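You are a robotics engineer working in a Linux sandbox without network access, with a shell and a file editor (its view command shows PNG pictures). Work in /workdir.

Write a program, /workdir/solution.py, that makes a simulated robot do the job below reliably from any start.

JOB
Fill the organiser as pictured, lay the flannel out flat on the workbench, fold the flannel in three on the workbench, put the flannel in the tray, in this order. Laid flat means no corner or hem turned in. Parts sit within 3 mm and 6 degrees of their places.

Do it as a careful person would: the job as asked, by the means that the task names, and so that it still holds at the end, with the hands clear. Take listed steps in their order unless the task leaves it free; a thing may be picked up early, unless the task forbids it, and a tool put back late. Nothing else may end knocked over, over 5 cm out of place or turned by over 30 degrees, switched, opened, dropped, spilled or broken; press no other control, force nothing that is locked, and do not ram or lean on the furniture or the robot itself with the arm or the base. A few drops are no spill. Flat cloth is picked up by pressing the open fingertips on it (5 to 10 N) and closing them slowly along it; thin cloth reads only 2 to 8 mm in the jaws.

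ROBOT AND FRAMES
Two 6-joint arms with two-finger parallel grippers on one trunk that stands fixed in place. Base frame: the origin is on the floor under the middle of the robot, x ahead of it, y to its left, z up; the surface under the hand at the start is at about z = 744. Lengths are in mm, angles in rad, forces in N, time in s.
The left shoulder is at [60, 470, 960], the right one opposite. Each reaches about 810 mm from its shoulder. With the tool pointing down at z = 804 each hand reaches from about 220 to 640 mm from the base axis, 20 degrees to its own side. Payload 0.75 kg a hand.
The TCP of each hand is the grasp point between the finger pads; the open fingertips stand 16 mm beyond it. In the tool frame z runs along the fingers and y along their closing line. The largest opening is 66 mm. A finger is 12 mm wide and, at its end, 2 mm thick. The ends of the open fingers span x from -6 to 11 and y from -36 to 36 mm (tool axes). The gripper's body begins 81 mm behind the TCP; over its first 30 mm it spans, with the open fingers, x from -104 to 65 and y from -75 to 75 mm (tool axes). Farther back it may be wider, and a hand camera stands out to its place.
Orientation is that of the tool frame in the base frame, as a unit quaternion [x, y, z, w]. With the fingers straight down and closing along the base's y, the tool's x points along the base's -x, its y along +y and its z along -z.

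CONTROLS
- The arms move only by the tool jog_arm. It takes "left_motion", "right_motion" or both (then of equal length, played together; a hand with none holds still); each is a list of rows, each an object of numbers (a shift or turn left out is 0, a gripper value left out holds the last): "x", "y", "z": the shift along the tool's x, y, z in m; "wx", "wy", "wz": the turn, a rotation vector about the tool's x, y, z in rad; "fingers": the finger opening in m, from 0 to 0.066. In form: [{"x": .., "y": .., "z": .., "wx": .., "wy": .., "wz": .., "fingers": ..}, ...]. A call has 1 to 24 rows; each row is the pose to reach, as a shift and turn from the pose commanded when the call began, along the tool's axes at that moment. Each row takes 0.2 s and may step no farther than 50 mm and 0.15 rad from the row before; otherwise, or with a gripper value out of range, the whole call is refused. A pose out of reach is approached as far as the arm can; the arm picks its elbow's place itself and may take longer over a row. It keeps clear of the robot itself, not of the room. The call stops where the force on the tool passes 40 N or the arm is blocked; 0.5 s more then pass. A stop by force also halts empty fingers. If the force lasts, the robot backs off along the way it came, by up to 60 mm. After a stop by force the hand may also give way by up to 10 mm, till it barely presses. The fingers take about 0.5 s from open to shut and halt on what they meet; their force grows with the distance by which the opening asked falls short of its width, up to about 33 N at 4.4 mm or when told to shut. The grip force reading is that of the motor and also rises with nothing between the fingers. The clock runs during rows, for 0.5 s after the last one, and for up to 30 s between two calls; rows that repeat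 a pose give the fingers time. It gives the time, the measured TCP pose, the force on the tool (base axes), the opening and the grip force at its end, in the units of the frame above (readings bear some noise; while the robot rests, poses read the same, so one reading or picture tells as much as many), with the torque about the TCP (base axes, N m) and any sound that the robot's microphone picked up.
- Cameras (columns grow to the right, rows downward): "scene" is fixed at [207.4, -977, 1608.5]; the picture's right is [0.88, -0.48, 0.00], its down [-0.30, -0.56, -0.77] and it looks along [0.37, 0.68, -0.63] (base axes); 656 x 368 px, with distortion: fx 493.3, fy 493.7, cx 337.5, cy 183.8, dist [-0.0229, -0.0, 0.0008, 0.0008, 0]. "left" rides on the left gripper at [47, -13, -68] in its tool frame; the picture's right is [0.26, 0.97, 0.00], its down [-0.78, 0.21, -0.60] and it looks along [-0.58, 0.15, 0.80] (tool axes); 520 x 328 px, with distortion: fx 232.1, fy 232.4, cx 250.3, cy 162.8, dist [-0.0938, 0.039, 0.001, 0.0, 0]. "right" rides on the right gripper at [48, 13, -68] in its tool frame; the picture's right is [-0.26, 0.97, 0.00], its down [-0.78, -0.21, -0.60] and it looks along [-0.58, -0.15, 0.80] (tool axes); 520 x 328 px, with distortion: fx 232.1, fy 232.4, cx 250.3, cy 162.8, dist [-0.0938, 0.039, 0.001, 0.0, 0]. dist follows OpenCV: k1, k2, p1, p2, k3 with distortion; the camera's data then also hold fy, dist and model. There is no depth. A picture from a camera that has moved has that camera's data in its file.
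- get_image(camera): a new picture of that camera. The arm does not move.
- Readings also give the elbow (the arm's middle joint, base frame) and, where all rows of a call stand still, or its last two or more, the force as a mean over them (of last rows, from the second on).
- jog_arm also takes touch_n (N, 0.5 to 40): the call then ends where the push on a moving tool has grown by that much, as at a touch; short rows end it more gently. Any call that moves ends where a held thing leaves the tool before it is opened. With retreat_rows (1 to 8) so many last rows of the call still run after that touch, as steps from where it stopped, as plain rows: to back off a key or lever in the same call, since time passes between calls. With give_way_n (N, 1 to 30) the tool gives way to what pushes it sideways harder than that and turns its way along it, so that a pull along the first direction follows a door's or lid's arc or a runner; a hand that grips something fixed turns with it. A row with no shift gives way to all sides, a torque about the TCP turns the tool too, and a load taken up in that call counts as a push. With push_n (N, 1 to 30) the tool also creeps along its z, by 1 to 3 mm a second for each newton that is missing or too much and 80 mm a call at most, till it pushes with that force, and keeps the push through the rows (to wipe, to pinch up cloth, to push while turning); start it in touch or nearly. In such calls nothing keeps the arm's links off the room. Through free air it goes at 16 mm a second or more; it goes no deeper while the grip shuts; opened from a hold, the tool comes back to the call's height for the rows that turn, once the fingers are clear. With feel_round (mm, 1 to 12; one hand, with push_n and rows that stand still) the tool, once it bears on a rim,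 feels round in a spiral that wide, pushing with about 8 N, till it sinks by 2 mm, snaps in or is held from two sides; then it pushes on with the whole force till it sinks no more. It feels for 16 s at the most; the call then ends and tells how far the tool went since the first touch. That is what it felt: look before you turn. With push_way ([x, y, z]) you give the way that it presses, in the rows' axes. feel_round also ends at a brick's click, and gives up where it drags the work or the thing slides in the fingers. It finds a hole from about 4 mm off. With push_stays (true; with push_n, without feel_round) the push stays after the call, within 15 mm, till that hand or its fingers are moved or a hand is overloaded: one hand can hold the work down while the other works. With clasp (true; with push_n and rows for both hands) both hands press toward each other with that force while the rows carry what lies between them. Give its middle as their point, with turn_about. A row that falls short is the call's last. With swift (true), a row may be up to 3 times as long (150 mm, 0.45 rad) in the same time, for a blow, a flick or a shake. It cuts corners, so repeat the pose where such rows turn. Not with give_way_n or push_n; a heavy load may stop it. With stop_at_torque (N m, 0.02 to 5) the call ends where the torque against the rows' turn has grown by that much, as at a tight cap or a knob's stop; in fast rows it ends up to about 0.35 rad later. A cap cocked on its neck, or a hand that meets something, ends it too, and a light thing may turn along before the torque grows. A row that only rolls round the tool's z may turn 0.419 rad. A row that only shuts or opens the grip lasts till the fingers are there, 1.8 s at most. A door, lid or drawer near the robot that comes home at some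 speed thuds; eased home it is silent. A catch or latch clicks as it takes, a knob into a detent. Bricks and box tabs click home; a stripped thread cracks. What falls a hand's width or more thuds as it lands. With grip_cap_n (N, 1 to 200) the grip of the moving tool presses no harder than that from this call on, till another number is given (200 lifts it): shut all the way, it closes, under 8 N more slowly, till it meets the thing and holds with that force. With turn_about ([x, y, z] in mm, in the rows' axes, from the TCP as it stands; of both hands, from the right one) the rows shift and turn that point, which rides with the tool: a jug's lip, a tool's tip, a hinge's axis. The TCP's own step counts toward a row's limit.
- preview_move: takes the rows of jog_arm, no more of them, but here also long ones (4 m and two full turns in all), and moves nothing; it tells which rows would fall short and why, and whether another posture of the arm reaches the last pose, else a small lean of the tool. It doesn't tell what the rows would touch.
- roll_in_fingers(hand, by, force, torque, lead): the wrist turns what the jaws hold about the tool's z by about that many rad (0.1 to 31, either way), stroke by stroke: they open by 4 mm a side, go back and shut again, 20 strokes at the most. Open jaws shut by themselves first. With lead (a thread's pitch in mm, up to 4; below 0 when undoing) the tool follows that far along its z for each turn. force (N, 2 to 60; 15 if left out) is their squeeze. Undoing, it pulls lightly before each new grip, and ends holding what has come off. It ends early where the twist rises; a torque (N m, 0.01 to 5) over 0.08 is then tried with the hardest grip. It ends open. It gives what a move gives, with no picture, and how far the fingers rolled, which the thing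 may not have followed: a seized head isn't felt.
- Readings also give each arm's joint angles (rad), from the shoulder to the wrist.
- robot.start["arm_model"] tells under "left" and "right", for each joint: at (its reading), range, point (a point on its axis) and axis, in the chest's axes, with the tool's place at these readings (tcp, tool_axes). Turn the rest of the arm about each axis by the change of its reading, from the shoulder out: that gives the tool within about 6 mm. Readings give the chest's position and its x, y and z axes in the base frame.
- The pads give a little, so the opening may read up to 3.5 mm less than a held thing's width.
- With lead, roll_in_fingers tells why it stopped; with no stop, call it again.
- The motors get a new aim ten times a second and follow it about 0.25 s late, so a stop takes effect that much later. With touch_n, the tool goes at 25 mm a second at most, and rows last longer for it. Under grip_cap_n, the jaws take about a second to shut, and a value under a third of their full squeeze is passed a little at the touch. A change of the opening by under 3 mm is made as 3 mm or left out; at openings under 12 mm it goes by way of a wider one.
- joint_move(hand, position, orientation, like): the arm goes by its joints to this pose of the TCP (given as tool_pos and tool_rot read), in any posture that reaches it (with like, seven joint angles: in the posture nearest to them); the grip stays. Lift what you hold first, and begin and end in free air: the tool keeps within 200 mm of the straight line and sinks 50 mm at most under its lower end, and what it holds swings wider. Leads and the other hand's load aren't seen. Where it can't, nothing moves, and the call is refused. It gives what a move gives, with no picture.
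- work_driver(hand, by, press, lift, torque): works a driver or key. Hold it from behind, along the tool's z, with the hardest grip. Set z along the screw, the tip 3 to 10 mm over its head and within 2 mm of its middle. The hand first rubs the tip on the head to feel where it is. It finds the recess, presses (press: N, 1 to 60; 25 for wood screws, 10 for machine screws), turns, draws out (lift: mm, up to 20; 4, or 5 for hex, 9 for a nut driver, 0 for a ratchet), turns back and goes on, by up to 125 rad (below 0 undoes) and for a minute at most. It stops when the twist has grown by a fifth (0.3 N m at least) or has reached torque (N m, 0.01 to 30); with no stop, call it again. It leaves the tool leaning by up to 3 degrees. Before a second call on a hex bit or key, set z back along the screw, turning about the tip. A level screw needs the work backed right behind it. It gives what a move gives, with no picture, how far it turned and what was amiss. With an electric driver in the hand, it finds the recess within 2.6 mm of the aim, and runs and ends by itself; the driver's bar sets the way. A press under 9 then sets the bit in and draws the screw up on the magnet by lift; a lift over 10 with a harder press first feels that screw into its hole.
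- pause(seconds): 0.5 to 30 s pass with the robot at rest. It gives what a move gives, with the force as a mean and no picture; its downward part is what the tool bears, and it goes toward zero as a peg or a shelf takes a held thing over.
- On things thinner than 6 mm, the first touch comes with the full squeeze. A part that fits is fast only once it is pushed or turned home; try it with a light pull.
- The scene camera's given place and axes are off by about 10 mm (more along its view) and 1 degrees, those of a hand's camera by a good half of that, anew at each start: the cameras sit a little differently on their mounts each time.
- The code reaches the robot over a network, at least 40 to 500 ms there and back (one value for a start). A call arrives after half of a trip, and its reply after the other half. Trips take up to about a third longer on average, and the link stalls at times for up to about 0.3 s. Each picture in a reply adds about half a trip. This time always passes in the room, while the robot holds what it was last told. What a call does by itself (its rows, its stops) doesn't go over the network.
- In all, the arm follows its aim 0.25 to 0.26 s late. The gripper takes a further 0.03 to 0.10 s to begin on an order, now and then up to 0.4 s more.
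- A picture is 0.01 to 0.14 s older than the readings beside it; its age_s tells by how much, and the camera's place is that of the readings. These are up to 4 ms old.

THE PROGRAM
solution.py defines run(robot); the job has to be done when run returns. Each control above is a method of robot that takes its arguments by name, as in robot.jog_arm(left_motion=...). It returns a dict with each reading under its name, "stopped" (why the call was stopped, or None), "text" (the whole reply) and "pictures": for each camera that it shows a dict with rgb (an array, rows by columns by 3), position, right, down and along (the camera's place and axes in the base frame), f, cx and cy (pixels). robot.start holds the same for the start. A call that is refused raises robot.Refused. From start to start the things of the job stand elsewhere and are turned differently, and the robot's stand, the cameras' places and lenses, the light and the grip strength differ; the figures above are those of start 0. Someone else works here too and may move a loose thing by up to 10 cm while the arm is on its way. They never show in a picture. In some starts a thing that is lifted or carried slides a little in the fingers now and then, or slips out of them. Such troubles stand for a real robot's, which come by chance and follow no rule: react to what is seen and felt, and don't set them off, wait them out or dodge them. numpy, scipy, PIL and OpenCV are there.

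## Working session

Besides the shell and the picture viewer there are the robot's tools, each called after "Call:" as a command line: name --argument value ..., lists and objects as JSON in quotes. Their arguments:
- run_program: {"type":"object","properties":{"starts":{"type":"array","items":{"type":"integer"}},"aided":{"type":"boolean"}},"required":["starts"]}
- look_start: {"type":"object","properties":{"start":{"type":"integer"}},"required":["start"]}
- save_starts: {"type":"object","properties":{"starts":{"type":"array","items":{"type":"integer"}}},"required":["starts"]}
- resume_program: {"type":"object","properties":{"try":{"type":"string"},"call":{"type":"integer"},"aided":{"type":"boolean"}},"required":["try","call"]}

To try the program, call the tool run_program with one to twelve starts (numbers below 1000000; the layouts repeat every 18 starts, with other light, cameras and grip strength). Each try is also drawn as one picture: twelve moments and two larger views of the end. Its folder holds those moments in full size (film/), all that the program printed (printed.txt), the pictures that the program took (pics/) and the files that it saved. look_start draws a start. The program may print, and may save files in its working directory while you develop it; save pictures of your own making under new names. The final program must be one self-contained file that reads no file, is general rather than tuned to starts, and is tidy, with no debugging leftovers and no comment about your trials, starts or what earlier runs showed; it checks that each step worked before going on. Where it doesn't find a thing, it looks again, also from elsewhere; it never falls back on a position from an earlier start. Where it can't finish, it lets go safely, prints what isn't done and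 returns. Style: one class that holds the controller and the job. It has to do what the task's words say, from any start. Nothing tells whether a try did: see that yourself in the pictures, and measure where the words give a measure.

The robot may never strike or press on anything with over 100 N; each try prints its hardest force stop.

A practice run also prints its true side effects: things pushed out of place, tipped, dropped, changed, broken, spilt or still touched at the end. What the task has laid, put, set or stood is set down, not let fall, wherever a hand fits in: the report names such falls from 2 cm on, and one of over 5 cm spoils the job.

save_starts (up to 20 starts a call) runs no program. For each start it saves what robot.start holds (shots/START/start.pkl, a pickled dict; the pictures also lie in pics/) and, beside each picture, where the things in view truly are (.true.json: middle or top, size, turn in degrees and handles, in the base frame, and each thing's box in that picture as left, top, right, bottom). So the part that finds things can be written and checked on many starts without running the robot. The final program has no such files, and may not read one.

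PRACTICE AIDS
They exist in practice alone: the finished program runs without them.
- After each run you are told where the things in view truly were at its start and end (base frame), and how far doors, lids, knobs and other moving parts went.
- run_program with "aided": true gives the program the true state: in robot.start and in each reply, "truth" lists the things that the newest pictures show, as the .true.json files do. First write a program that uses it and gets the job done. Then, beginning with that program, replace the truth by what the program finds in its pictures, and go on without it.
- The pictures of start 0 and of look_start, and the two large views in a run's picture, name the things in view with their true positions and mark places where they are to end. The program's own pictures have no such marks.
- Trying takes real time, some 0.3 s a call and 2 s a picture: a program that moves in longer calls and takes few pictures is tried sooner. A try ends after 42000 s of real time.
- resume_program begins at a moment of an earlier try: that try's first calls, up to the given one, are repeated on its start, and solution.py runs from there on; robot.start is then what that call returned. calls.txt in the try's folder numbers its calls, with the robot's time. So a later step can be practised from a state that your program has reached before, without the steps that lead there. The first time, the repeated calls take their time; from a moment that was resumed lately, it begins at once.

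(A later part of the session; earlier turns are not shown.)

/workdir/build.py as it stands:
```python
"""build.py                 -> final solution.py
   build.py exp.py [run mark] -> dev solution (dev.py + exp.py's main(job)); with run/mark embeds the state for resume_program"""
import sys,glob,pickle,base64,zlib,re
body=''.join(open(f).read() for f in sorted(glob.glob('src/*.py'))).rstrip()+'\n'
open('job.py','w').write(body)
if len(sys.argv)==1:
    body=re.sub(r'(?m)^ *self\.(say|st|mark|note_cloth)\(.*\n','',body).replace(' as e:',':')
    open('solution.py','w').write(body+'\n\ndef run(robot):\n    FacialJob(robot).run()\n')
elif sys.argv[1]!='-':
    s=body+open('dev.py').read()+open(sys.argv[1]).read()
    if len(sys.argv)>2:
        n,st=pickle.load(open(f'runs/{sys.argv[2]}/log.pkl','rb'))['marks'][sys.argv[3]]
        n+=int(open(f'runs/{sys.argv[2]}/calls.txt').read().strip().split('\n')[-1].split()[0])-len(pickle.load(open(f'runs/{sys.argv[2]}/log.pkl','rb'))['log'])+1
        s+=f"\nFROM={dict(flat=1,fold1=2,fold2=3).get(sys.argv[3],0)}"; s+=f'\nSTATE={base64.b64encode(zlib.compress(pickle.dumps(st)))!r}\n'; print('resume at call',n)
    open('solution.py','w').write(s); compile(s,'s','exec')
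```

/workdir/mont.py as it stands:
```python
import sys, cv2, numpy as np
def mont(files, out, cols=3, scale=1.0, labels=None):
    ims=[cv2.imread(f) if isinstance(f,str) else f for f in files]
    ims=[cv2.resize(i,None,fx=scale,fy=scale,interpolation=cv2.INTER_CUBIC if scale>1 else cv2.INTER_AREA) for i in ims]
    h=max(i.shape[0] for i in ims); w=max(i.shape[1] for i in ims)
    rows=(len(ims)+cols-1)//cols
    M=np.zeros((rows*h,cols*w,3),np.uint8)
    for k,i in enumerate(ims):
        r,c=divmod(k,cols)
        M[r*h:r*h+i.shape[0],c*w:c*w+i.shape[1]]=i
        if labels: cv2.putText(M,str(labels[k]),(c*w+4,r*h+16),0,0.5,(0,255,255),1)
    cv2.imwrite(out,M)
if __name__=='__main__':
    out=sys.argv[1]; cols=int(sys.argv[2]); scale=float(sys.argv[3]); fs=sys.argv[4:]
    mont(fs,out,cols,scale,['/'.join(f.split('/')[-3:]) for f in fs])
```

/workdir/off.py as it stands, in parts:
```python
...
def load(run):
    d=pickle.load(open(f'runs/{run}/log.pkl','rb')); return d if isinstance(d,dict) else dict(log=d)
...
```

```bash
cd /workdir; python3 o3.py 074
```

```text
== start597 L3: cle(t90) REPOS@61 cle. ton. ser. lab-6(3)/-3 TURN cla. cup. eye. min44 [275: 224x243 .41 h58]
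  lane 444,-10,-2 slr [291: 230x241 .44 h54] P3.8/6.2 short16 [315: 401x243 .99 h14] flat(-4 1 -3 -2 10) P4.1/2.6 [338: 266x255 .67 h27] fold1(-128 -130 -0 8 9) P4.1/4.6 [361: 131x265 .35 h33] fold2(-140 -142 15 14 10) | [361] ridges 0 | [361] ridges 0 tray(-8 -10 15 14 10)132.8,400.6 P8.2 [395: 139x258 .34 h36] | [395] ridges 0 | [395] ridges 0 tray(-8 -5 4 3 7)-18.6,-28.7 | The job is done. | 1/-1 1/179 1/3 1/0 0/0 1/2 x-123,113,112,-124
== start1010 L2: cle. ton(t89) REPOS@79 ton. ser. cla. cup. eye REPOS@222 L0.34 eye REPOS@241 L0.35 eye. min54 [290: 227x246 .41 h55]
  lane 468,-13,2 sll [306: 238x244 .45 h52] P4.5/5.3~~ [334: 401x248 1.0 h12] flat(2 1 2 0 9) P5.3/4.8 [359: 281x256 .71 h26] fold1(-112 -118 1 7 8) P4.5/6.2 [384: 144x259 .37 h33] fold2(-131 -125 9 6 6) | [384] ridges 0 | [384] ridges 0 tray(1 7 9 6 6)5.4,341.3 P9.0 [415: 159x262 .36 h34] | [415] ridges 0 | [415] ridges 0 tray(12 -4 6 5 11)-24.4,-23.1 | The job is done. | 1/0 1/179 1/-1 1/-4 1/0 1/-2 x-128,113,118,-102
== start1011 L3: cle(t89) REPOS@63 cle. ton left S0.29 ton. ser. lab-5(3)/-2 TURN cla. cup L0.39. eye. min52 [307: 225x244 .41 h58]
  lane 445,10,-2 sll [323: 235x246 .45 h51] P4.2/6.6~~ [352: 403x248 1.0 h13] flat(6 6 2 1 7) P4.2/3.5 [375: 268x256 .68 h24] fold1(-125 -124 4 5 7) P4.2/4.0 [400: 137x259 .36 h28] fold2(-132 -135 10 9 4) | [400] ridges 0 | [400] ridges 0 tray(0 -3 10 9 4)138.6,344.7 P8.4 [439: 144x261 .34 h41] | [439] ridges 0 | [439] ridges 0 tray(-14 3 4 4 9)-21.3,-31.2 | The job is done. | 1/0 1/-180 1/3 1/-3 1/0 0/0 x-125,113,112,-127
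== start1036 L10: cle left S0.31 cle. ton. ser left S0.22 ser left S0.24 ser. cla. cup. eye REPOS@316 eye. lab-5(3)/-2 TURN lab5(2)/3 TURN min46 [395: 224x244 .41 h58]
  lane 435,78,-2 sll [411: 235x245 .47 h51] P3.3/5.3~~ [440: 396x249 1.0 h14] flat(-1 -7 1 -3 6) P4.0/0.0 [460: 395x249 .99 h14] P4.6/2.4 [485: 273x252 .68 h24] fold1(-128 -118 -0 5 6) P5.3/5.9 [510: 140x256 .35 h29] fold2(-134 -128 11 7 6) | [510] ridges 0 | [510] ridges 0 tray(-2 4 11 7 6)17.7,284.8 P13.0 [541: 147x266 .37 h30] | [541] ridges 0 | [541] ridges 0 tray(1 5 5 8 10)-15.3,-23.8 | The job is done. | 0/-1 0/179 1/-1 0/-3 1/0 1/-2 x123,-113,-113,127
== start1079 L17: cle. ton hole177/0.67. ser. lab-5(2)/-3 TURN cla. cup L0.33 cup. eye. lab4(3)/5 TURN min44 [263: 227x244 .41 h58]
  lane 457,37,-6 sll [279: 237x246 .45 h52] P3.4/6.5~~ [307: 402x248 1.0 h13] flat(4 6 -1 1 9) P4.8/3.7 [332: 281x264 0.7 h23] fold1(-128 -111 2 11 8) P4.8/5.4 [357: 150x268 .36 h30] fold2(-137 -120 20 8 8) | [357] ridges 0 | [357] ridges 0 tray(-5 12 20 8 8)0.5,359.2 P12.6 [392: 142x266 .33 h41] | [392] ridges 0 | [392] ridges 0 tray(0 -20 -6 5 14)-10.3,-13.3 | The job is done. | 2/1 1/-180 1/2 1/-3 1/0 0/1 x-120,119,96,-133
== start1138 L4: cle. ton. ser. cla. cup L0.44. eye. min60 [228: 227x244 .41 h59]
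  lane 440,98,-2 sll [246: 234x243 .44 h55] P5.9/6.8~~ [274: 401x248 1.0 h14] flat(1 2 1 -2 9) P4.4/3.6 [299: 265x255 .68 h22] fold1(-127 -126 1 7 8) P4.0/5.3 [324: 138x261 .36 h29] fold2(-136 -133 14 9 7) | [324] ridges 0 | [324] ridges 0 tray(-4 -1 14 9 7)62.9,309.6 P7.8 [359: 137x263 .33 h42] | [359] ridges 0 | [359] ridges 0 tray(-4 -12 9 9 8)-8.2,-11.5 | The job is done. | 2/-1 1/0 1/1 1/2 0/0 0/1 x115,-119,-102,134
```

```bash
cd /workdir && cat src/70_seecloth.py src/80_cloth.py
```

```text
    # ------------------------------------------------------------------ seeing the flannel

    LENGTH, WIDTH, THICKNESS = 390.0, 245.0, 3.0
    FOLDED_ONCE, FOLDED = 268.0, 136.0
    # The shortest hem that has room for both hands.
    NARROWEST = 155.0
    CELL = 2.0

    def on_bench(self, x, y, yaw=0.0):
        return self.frame((x, y, self.bench), self.turn("Z", yaw))

    def map_cloth(self, views, height=THICKNESS):
        """The flannel from above, with the pose and size of a rectangle round it; None if too little of it shows."""
        points = self.grid(self.frame((480, 0, self.bench + height)), (400, 660), self.CELL)
        painted = self.paint(views, "flannel", points)
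        mask = cv2.morphologyEx((painted > 0).astype(np.uint8), cv2.MORPH_CLOSE, np.ones((3, 3), np.uint8))
        contours = cv2.findContours(mask, cv2.RETR_EXTERNAL, cv2.CHAIN_APPROX_NONE)[0]
        contour = max(contours, key=cv2.contourArea, default=None)
        if contour is None or cv2.contourArea(contour) < 1000:
            return None
        mask = cv2.drawContours(np.zeros_like(mask), [contour], 0, 1, -1)
        outline = points[contour[:, 0, 1], contour[:, 0, 0]]
        centre, size, angle = cv2.minAreaRect(outline[:, :2].astype(np.float32))
        boxes = [(self.wrap(angle + 90 * quarter, 180), np.roll(size, quarter)) for quarter in (0, 1)]
        yaw, size = min(boxes, key=lambda box: abs(box[1][1] - self.WIDTH - 12) + 0.35 * abs(box[0]))
        return SimpleNamespace(
            views=views, points=points[mask > 0], outline=outline, pose=self.on_bench(*centre, yaw), size=size,
            depths=cv2.distanceTransform(mask, cv2.DIST_L2, 5)[mask > 0] * self.CELL,
            unseen=points[(cv2.dilate(mask, np.ones((9, 9), np.uint8)) > 0) & (painted == 0)],
            share=mask.sum() * self.CELL ** 2 / (self.LENGTH * self.WIDTH))

    def roughness(self, cloth, points):
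        """How much the shading changes at points of the flannel; it is small where one layer lies flat."""
        total, count = 0.0, 1e-3
        for view in cloth.views:
            shade = np.log(cv2.GaussianBlur(view.grey, (0, 0), 1.0) + 10)
            pixels = self.project(view, points[:, None] + [(3, 0, 0), (-3, 0, 0), (0, 3, 0), (0, -3, 0)])
            clear = self.sample(cv2.erode(view.clear, np.ones((7, 7))), pixels).min(1)
            total, count = total + clear * np.ptp(self.sample(shade, pixels), axis=1), count + clear
        return 100 * total / count

    def cloth_corners(self, cloth):
        """The outline's sharp corners in turn, each with its place, the two ways its edges go and its roughness."""
        outline, corners = cloth.outline, []
        arms = [self.unit(np.roll(outline, shift, 0) - outline) for shift in (14, -14)]
        sharpness = np.where(np.cross(*arms)[:, 2] < 0, (arms[0] * arms[1]).sum(1), -1)
        while sharpness.max() > -0.5:
            at = sharpness.argmax()
            sharpness[(at + np.arange(-14, 15)) % len(outline)] = -1
            edges = [outline[(at + way * np.arange(4, 20)) % len(outline)] for way in (-1, 1)]
            ways = [self.unit(edge[8:].mean(0) - edge[:8].mean(0)) for edge in edges]
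            shares = np.linalg.lstsq(np.c_[ways[0], -ways[1]], edges[1].mean(0) - edges[0].mean(0), rcond=None)[0]
            place = outline[at] + (edges[0].mean(0) + shares[0] * ways[0] - outline[at]).clip(-5, 5)
            close = (norm(cloth.points - place, axis=1) < 70) & (cloth.depths > 9)
            rough = np.percentile(np.r_[self.roughness(cloth, cloth.points[close]), 99], 85)
            corners.append(SimpleNamespace(at=at, place=place, ways=ways, rough=rough))
        return sorted(corners, key=lambda corner: corner.at)

    def see_cloth(self, near, hand="left"):
        """Look round a point, and if need be all over the bench, till the flannel's whole outline has been seen."""
        elsewhere = [self.on_bench(x, y)[:3, 3] for y in (100, -100, -300, 300) for x in (350, 600)]
        views, cloth = [], None
        for count in range(10):
            spot = near if count < 2 else cloth.unseen[len(cloth.unseen) // 2] if cloth else elsewhere.pop(0)
            views += filter(None, [self.visit(hand, spot, 380, self.SIDE[hand] * (-90, -10, 50)[count % 3], 20)])
            cloth = self.map_cloth(views) if count and views else None
            if cloth and len(cloth.unseen) < 12 * count:
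                break
        self.park(hand)
        if cloth is None:
            raise self.Trouble("the flannel was not found")
        self.cloth = cloth
        self.note_cloth()
        return cloth

    def drift(self, view, point):
        """How far a close picture shows the flannel round a point to be off its map; None if it is gone."""
        points, play = self.grid(self.frame(point), 62, 1), 18
        before, now = (cv2.morphologyEx(self.paint(views, "flannel", points), cv2.MORPH_CLOSE, np.ones((21, 21)))
                       for views in (self.cloth.views, [view]))
        now = now[play:-play, play:-play]
        scores = cv2.matchTemplate(np.sign(before - 1e-3), now, cv2.TM_CCORR)
        shifts = -self.grid(self.frame(), play, 1).reshape(-1, 3)
        scores = scores.ravel() / (np.abs(now).sum() + 1) - norm(shifts, axis=1) / 400
        self.say('drift', shifts[scores.argmax()], round(scores.max(), 2))
        return shifts[scores.argmax()] if scores.max() > 0.75 else None

    def end_corners(self, cloth, end):
        """Where the edges of a flat or folded flannel meet at its far (1) or near (-1) end, by hand."""
        pose, size, corners = cloth.pose, cloth.size, {}
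        for hand, side in self.SIDE.items():
            x, y, _ = (self.apply(inv(pose), cloth.outline) * [end, side, 1]).T
            on_end = (x > 0) & (np.abs(size[1] / 2 - y - 50) < 20)
            on_side = (y > 0) & (np.abs(size[0] / 2 - x - 40) < 20)
            reach = [np.median(np.r_[values, whole / 2]) + 1 for values, whole in zip((x[on_end], y[on_side]), size)]
            corners[hand] = self.apply(pose, (end * reach[0], side * reach[1], 0))
        return corners

    def dent(self, cloth):
        """How far the flannel falls short, at the most, of the straight edges between its four corners."""
        far, near = (self.end_corners(cloth, end) for end in (1, -1))
        corners = np.array([far["left"], far["right"], near["right"], near["left"]])
        edges = np.linspace(corners, np.roll(corners, 1, 0), 20).reshape(-1, 3)
        return max(norm((cloth.points - point)[:, :2], axis=1).min() for point in edges)

    def is_oblong(self, cloth, length, within, dent):
        """Whether the flannel shows as a rectangle of its full width and this length."""
        far, near = (self.end_corners(cloth, end) for end in (1, -1))
        misfits = [norm(far[hand] - near[hand]) - length for hand in self.HANDS]
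        misfits += [norm(hem["left"] - hem["right"]) - self.WIDTH for hem in (far, near)]
        self.say('oblong', np.round(misfits), round(self.dent(cloth)))
        return np.abs(misfits).max() < within and self.dent(cloth) < dent

    def find_hems(self, cloth):
        """The short sides that lie free, flattest first: their corners by hand, and whether far (1) or near (-1)."""
        corners, hems = self.cloth_corners(cloth), []
        for right, left in zip(corners, corners[1:] + corners[:1]):
            pose = self.hem_pose({"left": left.place, "right": right.place})
            x, y, _ = self.apply(inv(pose), cloth.points).T
            band = (np.abs(y) < 100) & (np.abs(x + 28) < 18)
            if (abs(norm(left.place - right.place) - self.WIDTH + 10) < 25 and x[np.abs(y) < 100].max(initial=0) < 20
                    and band.sum() * self.CELL ** 2 > 0.85 * 200 * 36):
                rough = np.percentile(self.roughness(cloth, cloth.points[(x > -60) & (cloth.depths > 9)]), 92)
                end = 1 if pose[0, 0] > 0 else -1
                hems.append((rough, dict(zip(self.HANDS[::end], (left.place, right.place))), end))
        self.say('hems', [round(float(h[0] * h[2]), 1) for h in hems])
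        return [(hem, end) for rough, hem, end in sorted(hems, key=lambda item: item[0]) if rough < 6]

    def makeshift_hems(self, cloth):
        """For a flannel with no free hem, the two outermost points of each end that is wide enough; the wider first."""
        hems = []
        for end in (1, -1):
            x, y, _ = self.apply(inv(cloth.pose), cloth.outline).T
            hem = {hand: cloth.outline[np.argmax(end * x + side * y)] for hand, side in self.SIDE.items()}
            hems.append((norm(hem["left"] - hem["right"]), hem, end))
        self.say('makeshift', hems)
        return [(hem, end) for width, hem, end in sorted(hems, key=lambda item: -item[0]) if width > self.NARROWEST]

    def hem_pose(self, hem):
        """The pose of the middle of a hem, with y toward its left corner."""
        yaw = self.wrap(self.bearing(hem["left"] - hem["right"]) - 90)
        return self.on_bench(*(hem["left"] + hem["right"])[:2] / 2, yaw)

    def margins(self, points, overhang=0):
        """How far points on the bench lie from its front edge and from what stands on it."""
        flat = points.reshape(-1, 3) * [1, 1, 0] + [0, 0, self.bench]
        margins = [self.apply(inv(self.front), flat)[:, 0] + overhang]
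        for name in self.places:
            excess = np.abs(self.apply(inv(self.landmark(name)), flat))[:, :2] - self.LANDMARKS[name][:2]
            margins.append(self.outside(*excess.T))
        return np.min(margins, axis=0).reshape(points.shape[:-1])

    def find_front(self, views):
        """Find the front edge of the bench, from more pictures if these do not show it."""
        for y in (200, 0, None):
            from_above = [view for view in views if view.camera[0, 3] > 320]
            edge = self.find_border(from_above, "bench", self.on_bench(230, 50), 600)
            if edge is not None:
                self.front = edge @ self.frame((4, 0, 0))
                return
            if y is not None:
                views = views + self.circle(self.on_bench(300, y)[:3, 3], 400, (-150, -90), 10)
                self.park("left")
        raise self.Trouble("the edge of the workbench was not found")

    def tray_is_gone(self, views):
        """Whether the pictures show bare bench where the tray was."""
        return np.mean(self.paint(views, "bench", self.grid(self.landmark("tray"), (140, 95), 5)) > 0) > 0.03

    def see_lane(self):
        """Look at the flannel again, and plan the lane anew if the tray has been moved."""
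        cloth = self.see_cloth(self.lane[:3, 3])
        if self.tray_is_gone(cloth.views):
            self.say('TRAY MOVED')
            self.find_again("right", "tray")
            self.park("right")
            self.plan_lane()
        return cloth

    def plan_lane(self):
        """Choose where the flannel is to lie flat: with room all round, and its far corners near to both arms."""
        best, step = -np.inf, 4
        for yaw in range(-20, 21, 2):
            pose = self.on_bench(450, 50, yaw)
            points = self.grid(pose, 400, step)
            shape = np.ones([round(size / step) + 1 for size in (self.LENGTH, self.WIDTH)], np.uint8)
            room = cv2.erode(self.margins(points).astype(np.float32), shape, borderValue=-999)
            reach = np.max([norm(points + pose[:3, :3] @ (self.LENGTH / 2, side * self.SPAN / 2, 0)
                                 - self.arms[hand].shoulder[:3, 3], axis=-1)
                            for hand, side in self.SIDE.items()], axis=0)
            beside = self.margins(points + pose[:3, :3] @ (-100, -self.WIDTH / 2, 0))
            scores = 8 * np.minimum(room, 14) + 2 * np.minimum(room, 28) + 1.5 * np.minimum(beside, 42) - reach
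            if scores.max() > best:
                best, self.lane = scores.max(), self.frame(points.reshape(-1, 3)[scores.argmax()], pose[:3, :3])

    # ------------------------------------------------------------------ handling the flannel

    # With a corner pinched in each hand: the distance between the fingertips, and how far they are from the hem.
    SPAN, BITE = 192.0, 22.0
    SHORTEST_REACH, EASY_REACH = 208.0, 650.0
    # How much length the flannel's sag takes up when it is dragged by a raised hem.
    SLACK = 29.0
    # An opening at which pinched cloth comes free.
    LOOSE = 40.0

    def tip_pose(self, point, yaw, pitch=0.0):
        """The tool pose that has the fingertips at a point."""
        return self.frame(point, self.downward(yaw, pitch)) @ self.frame(-self.TIP)

    def touch_pose(self, hand, point, yaw, ignore=(), divide=None):
        """A free tool pose with both fingertips on the cloth round a point, pitched as little as will do; or None.

        The hand keeps to its own side of the x axis of `divide`, if that is given.
        """
        point, body = np.r_[point[:2], self.bench + self.THICKNESS], self.hand_points(50)
        options = itertools.product(range(-39, 40, 3), range(-18, 19, 6)) if self.stretch(hand, point) < 730 else []
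        for pitch, astray in sorted(options, key=lambda option: abs(option[0]) + 3 * abs(option[1])):
            pose = self.tip_pose(point, yaw + astray, pitch)
            if (self.reaches(hand, pose) and self.at_ease(hand, self.raised(pose, 40))
                    and self.clears_deck(hand, self.frame((-12, 0, -25)) @ pose)
                    and (divide is None or min(self.apply(inv(divide) @ pose, body)[:, 1] * self.SIDE[hand]) > 15)
                    and self.clearance(pose, 50, ["bench", *ignore]) > 2):
                return pose
        return None

    def stretch(self, hand, point):
        return norm((point - self.arms[hand].shoulder[:3, 3])[:2])

    def leaning(self, hand, point, rotation):
        """The tool pose with the fingertips at a point, leant as far as the arm's reach or the deck's edge needs."""
        def leant(axis, angle):
            return self.frame(point, Rotation.from_rotvec(axis * angle).as_matrix() @ rotation) @ self.frame(-self.TIP)

        outward = self.unit(np.cross(point - self.arms[hand].shoulder[:3, 3], [0, 0, 1]))
        leans = np.arange(0, 1.2, 0.035)
        for lean in leans:
            pose = leant(outward, lean)
            if self.at_ease(hand, pose) and self.joints(hand, pose)[1] < self.arms[hand].limits[1, 1]:
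                break
        poses = [pose] + [leant(np.array([0, 1, 0]), angle) for angle in leans[:18]]
        return next((pose for pose in poses if self.clears_deck(hand, self.frame((-8, 0, -8)) @ pose)), poses[-1])

    def press(self, poses, opening, force):
        """Take a last look at the cloth and press the open fingertips on it. Tells whether it was still there."""
        self.travel({hand: [self.raised(pose, height) for height in (150, 80)] for hand, pose in poses.items()},
                    180, dict.fromkeys(poses, opening), grip_cap_n=200)
        for hand, pose in poses.items():
            shift = self.drift(self.look(hand), self.apply(pose, self.TIP))
< truncated lines 250-266 >
...pped short of the least opening.
        """
        hands = poses(opening)
        if not self.press(hands, opening, force):
            return False
        for _ in range(4):
            openings = np.r_[np.arange(min(self.arms[hand].opening for hand in hands) - 4, 3, -4), 0, 0]
            paths = {hand: [self.pressing(hand, self.arms[hand].drift @ poses(width)[hand], force)
                            for width in openings] for hand in hands}
            if not self.follow(paths, dict.fromkeys(hands, openings), free=False):
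                break
        self.st('pinched' if len(hands) > 1 else 'scooped')
        return self.holding_cloth(hands, least)

    def pinch_corners(self, poses, end):
        """Pinch up both corners of a hem. The hands draw in meanwhile, so as not to pull it from under each other."""
        def drawn_in(opening):
            shift = end * (opening - 50) / 4
            return {hand: pose @ self.frame((0, self.SIDE[hand] * shift, 0)) for hand, pose in poses.items()}

        return self.pinch(drawn_in, 50, 7, 0.8)

    def holding_cloth(self, hands, least=0.8):
        return all(self.arms[hand].opening > least for hand in hands)

    def lead_cloth(self, stops, speed=70, turning_back=1):
        """Move the hands that hold cloth through a list of poses by hand. Tells whether all have kept hold of it.

        If one loses it within the first few stops they go back; later on the other one lays it down by going on.
        """
        start = {hand: self.raised(self.tool(hand), 8) for hand in stops[0]}
        for count, poses in enumerate(stops):
            for _ in range(3):
                if not self.travel({hand: [pose] for hand, pose in poses.items()}, speed, free=False):
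                    break
            self.st('led')
            if count < turning_back and not self.holding_cloth(poses):
                way_back = stops[:count][::-1] + [start]
                self.travel({hand: [stop[hand] for stop in way_back] for hand in poses}, speed, free=False)
                return False
        return self.holding_cloth(start)

    def plan_slide(self, points, change):
        """The first of some points by which a hand can slide the flannel, with the best hand and its poses."""
        turn = np.clip(self.bearing(change[:, 0]), -60, 60)
        for point in points:
            shift, plans = self.apply(change, point) - point, []
            for hand, yaw in itertools.product(self.HANDS, range(-90, 91, 15)):
                poses = (self.touch_pose(hand, point + shift * share, yaw + turn * share, ["tray", "board"])
                         for share in np.linspace(0, 1, 5))
                poses = list(itertools.takewhile(lambda pose: pose is not None, poses))
                if len(poses) == 5:
                    room = min(self.clearance(pose, ignore=["bench"]) for pose in poses)
                    plans.append((min(room, 15) - 100 * max(pose[2, 2] for pose in poses) - abs(yaw) / 30, hand, poses))
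            if plans:
                return point, *max(plans, key=lambda plan: plan[0])[1:]
        raise self.Trouble("the flannel is out of reach")

    def slide(self, points, change):
        """Press open fingers on one of some points of the flannel and slide it along the bench by a change of pose."""
        point, hand, poses = self.plan_slide(points, change)
        shift = self.apply(change, point) - point
        self.say('slide', hand, point, shift, round(self.bearing(change[:, 0])))
        if self.press({hand: poses[0]}, self.WIDE, 5):
            goal = self.apply(self.tool(hand), self.TIP) + shift
            poses = [self.pressing(hand, self.arms[hand].drift @ pose, 5) for pose in poses]
            self.move(hand, *poses, speed=50, free=False)
            lag = (goal - self.apply(self.tool(hand), self.TIP)).clip(-10, 10) * [1, 1, 0]
            self.say('lag', lag[:2])
            self.move(hand, self.frame(lag) @ poses[-1], speed=50, free=False)
            self.move(hand, self.raised(self.tool(hand), 60), speed=80, free=False)
        self.park(hand)

    def pull_to(self, pose, length, goal):
        """Slide the flat or folded flannel from a pose to a goal by its leading part, so that it does not buckle."""
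        way = self.apply(inv(pose), goal[:3, 3])
        inner = np.array([length / 2 - 65, self.WIDTH / 2 - 65, 1])
        leading = way / np.abs(way / inner).max(initial=1e-6)
        self.slide(self.apply(pose, np.linspace(leading, np.zeros(3), 5)), goal @ inv(pose))

    def corner_poses(self, hem, end):
        """Tool poses for pinching up the corners of a far (1) or near (-1) hem across; None if there is no room."""
        frame, poses = self.hem_pose(hem), {}
        for hand, side in self.SIDE.items():
            point = hem[hand] - 11 * (end * frame[:3, 0] + side * frame[:3, 1])
            overhang = 11 - self.apply(inv(self.front), point)[0]
            pose = self.touch_pose(hand, point + max(overhang, 0) * self.front[:3, 0],
                                   self.bearing(frame[:, 0]) - side * (90 - 45 * end), divide=frame)
            if pose is None or overhang > 10:
                return None
            poses[hand] = pose
        return poses if abs(self.bearing(frame[:, 0])) < 35 else None

    def least_shift(self, points, works):
        """The least shift that keeps points on free bench and passes a test, if possible with some play all round."""
        step, cells = 6, sorted(itertools.product(range(-22, 23), repeat=2), key=norm)

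        @functools.cache
        def passes(x, y):
            return bool(works(np.array([x, y, 0.0]) * step))

        for play, margin, overhang in [(1, 2, 0), (1, -2, 28), (0, -8, 32)]:
            for x, y in cells:
                if (self.margins(points[::4] + [x * step, y * step, 0], overhang).min() > margin and passes(x, y)
                        and all(passes(x + way, y) and passes(x, y + way) for way in (-play, play))):
                    return self.frame((x * step, y * step, 0))
        raise self.Trouble("there is no room to take hold of the flannel")

    def into_reach(self, change, hem, end, points):
        """The change of the flannel's pose, close to a given one, after which both corners of a hem can be pinched."""
        def works(shift):
            return self.corner_poses({hand: self.apply(change, corner) + shift for hand, corner in hem.items()}, end)

        return self.least_shift(self.apply(change, points), works) @ change

    def along_hem(self, frame, ahead, height, yaw=45.0, pitch=-8.0, span=SPAN):
        """Poses for both hands that hold a hem's corners ahead of a frame on the bench."""
        return {hand: self.leaning(hand, self.apply(self.arms[hand].drift @ frame, (ahead, side * span / 2, height)),
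                                   self.downward(self.bearing(frame[:, 0]) - side * yaw, pitch))
                for hand, side in self.SIDE.items()}

    def release(self, *hands, opening=54):
        """Open the fingers just above the bench and take the hands away."""
        self.grip(dict.fromkeys(hands, opening), 6)
        self.travel({hand: [self.raised(self.tool(hand), 50) @ self.frame((0, 0, -30))] for hand in hands}, 80)
        self.grip(dict.fromkeys(hands, self.WIDE))
        self.park(*hands)

    def apart(self, frame, height, span, wider):
        """Poses along a hem with each hand as much farther out as it has room for, and a little ahead."""
        options = [self.along_hem(frame, more / 6, height, span=span + more) for more in np.linspace(wider, 0, 7)]
        return {hand: next((poses for poses in options if self.has_room(hand, poses[hand])), options[-1])[hand]
                for hand in self.HANDS}

    def has_room(self, hand, pose):
        return self.reaches(hand, pose) and self.clearance(pose, self.LOOSE, ["bench"]) > 3

    def smooth(self, frame, span):
        """Let go of a hem that has been laid down, and stroke the pleats out of its corners."""
        self.grip(dict.fromkeys(self.HANDS, 24), 4)
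        for wider in (0, 90):
            poses = self.apart(frame, self.THICKNESS, span, wider)
            self.travel({hand: [self.pressing(hand, pose, 2)] for hand, pose in poses.items()}, 40, free=False)
            self.st('smoothed')
        self.travel({hand: [self.raised(self.tool(hand), 15)] for hand in self.HANDS}, 60, free=False)

    def lay_out(self, hem, end):
        """Hang the flannel up by its pinched far (1) or near (-1) hem and trail it out along the lane."""
        span = np.interp(norm(hem["left"] - hem["right"]), (self.NARROWEST, 218), (self.NARROWEST - 25, self.SPAN))
        start, stop = self.hem_pose(hem), functools.partial(self.along_hem, span=span)
        for short in range(0, 120, 4):
            far = self.lane @ self.frame((self.LENGTH / 2 - self.BITE - short, 0, 0))
            if all(itertools.starmap(self.has_room, stop(far, 0, 15).items())):
                break
        self.say('short', short)
        stops = [stop(start, -end * ahead, height, 90 - 45 * end) for ahead, height in [(25, 50), (70, 220)]]
        if end < 0:
            stops.append(stop(start, 90, 330, 90, -24))
        stops += [stop(far, max(ahead, self.SHORTEST_REACH + 20 - far[0, 3]), height)
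                  for ahead, height in [(-390, 420), (-350, 340), (-160, 165)]]
        if self.lead_cloth(stops + [self.apart(far, 15, span, 24)], 110):
            if all(itertools.starmap(self.has_room, stop(far, 0, self.THICKNESS).items())):
                self.smooth(far, span)

    def hang_up(self, hems):
        """Lay the flannel out by a free hem, or first slide it to where both hands can take that hem."""
        for hem, end in hems[:1 + (self.cloth.share > 0.9)]:
            poses = self.corner_poses(hem, end)
            if poses:
                if self.pinch_corners(poses, end):
                    self.lay_out(hem, end)
                self.release(*self.HANDS, opening=self.LOOSE)
                return
        hem, end = hems[0]
        pose = self.hem_pose(hem)
        depths = np.abs(self.apply(inv(pose), self.cloth.outline)[:, 0])
        ahead = np.clip(depths.max() - self.LENGTH / 2 - 10, 20, 100) if end > 0 else 20 - self.LENGTH / 2
        goal = self.lane @ self.frame((ahead, 0, 0))
        change = self.into_reach(goal @ inv(pose), hem, end, self.cloth.outline[depths < 120])
        inner = self.cloth.points[self.cloth.depths > self.cloth.depths.max() / 3]
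        middle = self.apply(pose, (-end * depths.max() / 2, -20, 0))
        self.slide([inner[norm(inner - middle + (nearer, 0, 0), axis=1).argmin()] for nearer in (0, 40, 80)], change)

    def unroll(self):
        """Slide the flannel across the lane, which draws out what is tucked under."""
        side = 1 if self.place_of(inv(self.lane) @ self.cloth.pose)[1] < 0 else -1
        self.pull_to(self.cloth.pose, self.LENGTH, self.lane @ self.frame((20, 40 * side, 0)))

    def spread(self):
        """Lay the flannel out flat in the lane."""
        for _ in range(9):
            cloth = self.cloth
            pose = self.hem_pose(self.end_corners(cloth, 1)) @ self.frame((-self.LENGTH / 2 - 3, 0, 0))
            astray = norm(self.untwist(inv(self.lane) @ pose) * [1, 1, 0, 0, 0, 200]) > 10
            margin = self.margins(cloth.outline).min()
            self.say('margin', round(margin), astray)
            if self.is_oblong(cloth, self.LENGTH + 3, 14, 14) and (margin > -3 or not astray):
                return
            hems = self.find_hems(cloth)
            if cloth.share > 0.75 and margin < 3 and astray and any(end > 0 for _, end in hems):
                self.pull_to(pose, self.LENGTH, self.lane)
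            elif hems := hems or self.makeshift_hems(cloth):
                self.hang_up(hems)
            else:
                self.unroll()
            self.see_lane()
            self.mark(f'spread{_}')
        raise self.Trouble("the flannel would not lie flat")

    def fold_over(self, hem, end, distance, height):
        """Take the pinched far (1) or near (-1) hem over in an arc and lay it down so far along the flannel.

        By the near hem, the flannel is first drawn in, so that its far corners come within easy reach.
        """
        frame = self.hem_pose(hem)

        def stop(ahead, above, share, span=self.SPAN):
            return self.along_hem(frame, -end * ahead, above, 90 + 90 * end * (share - 0.5),
                                  -8 - 16 * np.sqrt(4 * share * (1 - share)), span)

        def swept(hand, step):
            poses = [stop(distance - 28 + 7 * step, height + rise, 1, self.SPAN + wider)[hand]
                     for wider in (8 * step, 4 * step, 0) for rise in (0, 6, 12)]
            return next((pose for pose in poses if self.clearance(pose, 54, ["bench"]) > 4), poses[-1])

        stops = [stop(35, 35, 0), stop(0.33 * distance, 80, 0.3)]
        if end < 0:
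            beyond = max(itertools.starmap(self.stretch, self.end_corners(self.cloth, 1).items())) - self.EASY_REACH
            from_edge = self.apply(inv(self.front), frame[:3, 3])[0]
            back = np.clip(min(1.5 * beyond - 50, frame[0, 3] - self.SHORTEST_REACH, 48 + from_edge), 0, 60)
            stops = [stop(self.BITE, 40, 0), stop(-back, 110, 0)]
            frame = frame @ self.frame((-back - self.BITE - self.SLACK, 0, 0))
        stops += [stop(0.5 * distance, 95, 0.5), stop(0.7 * distance, 75, 0.8), stop(distance - 28, height, 1)]
        if self.lead_cloth(stops, turning_back=2 if end < 0 else 4):
            self.follow({hand: [swept(hand, step) for step in range(1, 9)] for hand in self.HANDS},
                        dict.fromkeys(self.HANDS, np.minimum(np.arange(1, 9) * 12, 36)), free=False)

    def fold(self, end):
        """Fold in the near (-1) third, or the far (1) one over it. Tells whether the outline is then right."""
        before, after = (self.LENGTH, self.FOLDED_ONCE) if end < 0 else (self.FOLDED_ONCE, self.FOLDED)
        for _ in range(4):
            pose = self.cloth.pose
            hem, other = (self.end_corners(self.cloth, way) for way in (end, -end))
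            length = norm((self.hem_pose(hem) - self.hem_pose(other))[:3, 3])
            poses = self.corner_poses(hem, end)
            if poses is None:
                turn = self.place_of(inv(pose) @ self.lane)[2]
                change = pose @ self.frame(rotation=self.turn("Z", turn - np.clip(turn, -4, 4))) @ inv(pose)
                self.pull_to(pose, length, self.into_reach(change, hem, end, self.cloth.outline) @ pose)
            else:
                if self.pinch_corners(poses, end):
                    self.fold_over(hem, end, length if end > 0 else length - 141, 21 if end > 0 else 14)
                self.release(*self.HANDS)
            if not self.is_oblong(self.see_lane(), before, 22, 16):
                break
        self.mark('fold1' if end < 0 else 'fold2')
        return self.is_oblong(self.cloth, after, 22, 16)
```

```bash
cd /workdir && python3 - <<'E'
import glob,cv2,json
from mont import mont
fs=sorted(glob.glob('runs/065_start654/pics/*t.png'))
ims=[];lab=[];s=''
for f in fs:
    n=int(f.split('/')[-1][:3])
    if 280<n<575:
        J=json.load(open(f[:-3]+'json')); s+=f" {n}{f.split('_')[-1][0]}{'v' if J['position'][2]<1000 else ''}"
        if J['position'][2]>1000 and J['down'][1]<-.7 and n>300: ims.append(cv2.imread(f)[:260,60:460]); lab.append(str(n))
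print(s); mont(ims[:15],'tmp/fl.png',5,0.7,lab)
E
```

```text
 283l 285l 287l 291lv 300l 302l 305l 308lv 318l 320l 322l 325lv 326rv 343l 345l 348l 351l 355lv 356rv 373l 375l 377l 381lv 382rv 401l 403l 405l 409lv 410rv 428l 431l 434lv 443l 445l 447l 452lv 453rv 471l 473l 475l 478l 481lv 491l 493l 495l 498l 501lv 511l 513l 515l 519lv 520rv 537l 539l 541l 543l 546lv 555l 557l 560l 563lv 572l 574l
```

View /workdir/tmp/fl.png

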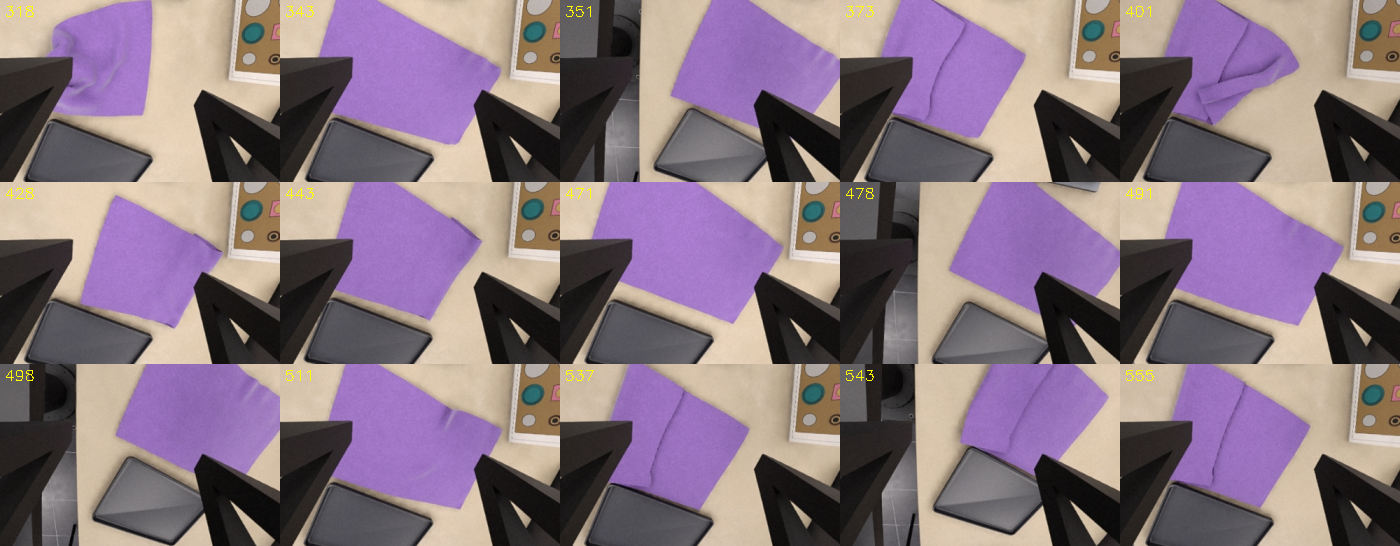

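```bash
cd /workdir && python3 build.py && cp solution.py tmp/solution_075.py && diff tmp/solution_064.py solution.py | grep '^>' | cut -c3-; awk 'length>120' solution.py | wc -l; grep -n -E 'truth|traceback|open\(|self\.(say|st|mark)\(' solution.py; python3 -m pyflakes solution.py 2>&1 | head -3
```

```text
                aim_unsure=True, drift=np.eye(4), casts=np.empty((0, 2)), cast=np.zeros(2), level=self.BENCH_LEVEL)
    # The tints of the light surfaces: white, bench top, board, wood, gold, lilac, flannel and pink.
    TINTS = np.array([(0, 0), (6, -14), (-2.5, 3), (15, -30), (28, -52), (16, 31), (25, 50), (42, 16)])
    FINGER_TINT = (2.3, -2.0)
    # Pixel values plus the toe go with a power of the light, up to where they are burnt out.
    TOE, BURNT = 14, 247
    def tint(rgb, toe=6):
        logs = np.log(np.maximum(rgb, 0) + toe)
    @classmethod
    def restore(cls, rgb, burnt):
        """Raise burnt-out channels to give the first of the known tints that agrees with the other channels."""
        where, shades = burnt.any(-1), np.exp(np.insert(cls.TINTS, 1, 0, axis=1) / 100)[:, None]
        light, rgb = rgb[where] / shades, rgb.copy()
        light = np.maximum(light, np.where(burnt[where], light.max(-1, keepdims=True), light).min(-1, keepdims=True))
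        best = np.minimum(light.min(-1) / light.max(-1), 0.96).argmax(0)
        rgb[where] = (light * shades)[best, np.arange(len(best))]
        return rgb

        burnt = cv2.GaussianBlur(rgb, (0, 0), 0.85) > self.BURNT
        self.meter(arm, raw)
        rgb = cv2.GaussianBlur(self.without_cast(rgb, arm.cast) * self.BENCH_LEVEL / arm.level, (0, 0), 0.6)
        tint = self.tint(self.restore(cv2.GaussianBlur(rgb, (0, 0), 0.6), burnt))
    @classmethod
    def without_cast(cls, rgb, cast):
        gains = np.exp(-np.insert(cast, 1, 0) / 100).astype(np.float32)
        return np.maximum((rgb + cls.TOE) * gains - cls.TOE, 0)

    def meter(self, arm, raw):
        """Measure a camera's colour cast and how bright it shows the bench top.

        The black fingers give the cast roughly, which tells the bench top and the board apart; these give it finely.
        """
        green, burnt = patches[:, 1], patches > self.BURNT
        dark, bright = green <= np.percentile(green, 25), green > 0.7 * np.percentile(green, 95)
        if len(arm.casts) < 4000:
            rough = np.median(self.tint(patches[dark], self.TOE), axis=0) - self.FINGER_TINT
            tints = self.tint(self.without_cast(patches[bright & ~burnt.any(1)], rough))
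            rests = (tints[:, None] - self.TINTS[1:3]).reshape(-1, 2)
            arm.casts = np.r_[arm.casts, [rough] * 8, rough + rests[norm(rests, axis=1) < 7]]
            close = norm(arm.casts[::8, None] - arm.casts, axis=-1) < 1.5
            arm.cast = np.median(arm.casts[close[close.sum(1).argmax()]], axis=0)
        patches = self.restore(self.without_cast(patches, arm.cast), burnt)
        bench = bright & (norm(self.tint(patches) - self.TINTS[1], axis=1) < 4)
            arm.level = float(np.median(patches[bench, 1]))
            seen, pattern, matt = np.log(self.sample(view.rgb, pixels)[..., 1] + 20), model, 1
0
python3.13: No module named pyflakes
```

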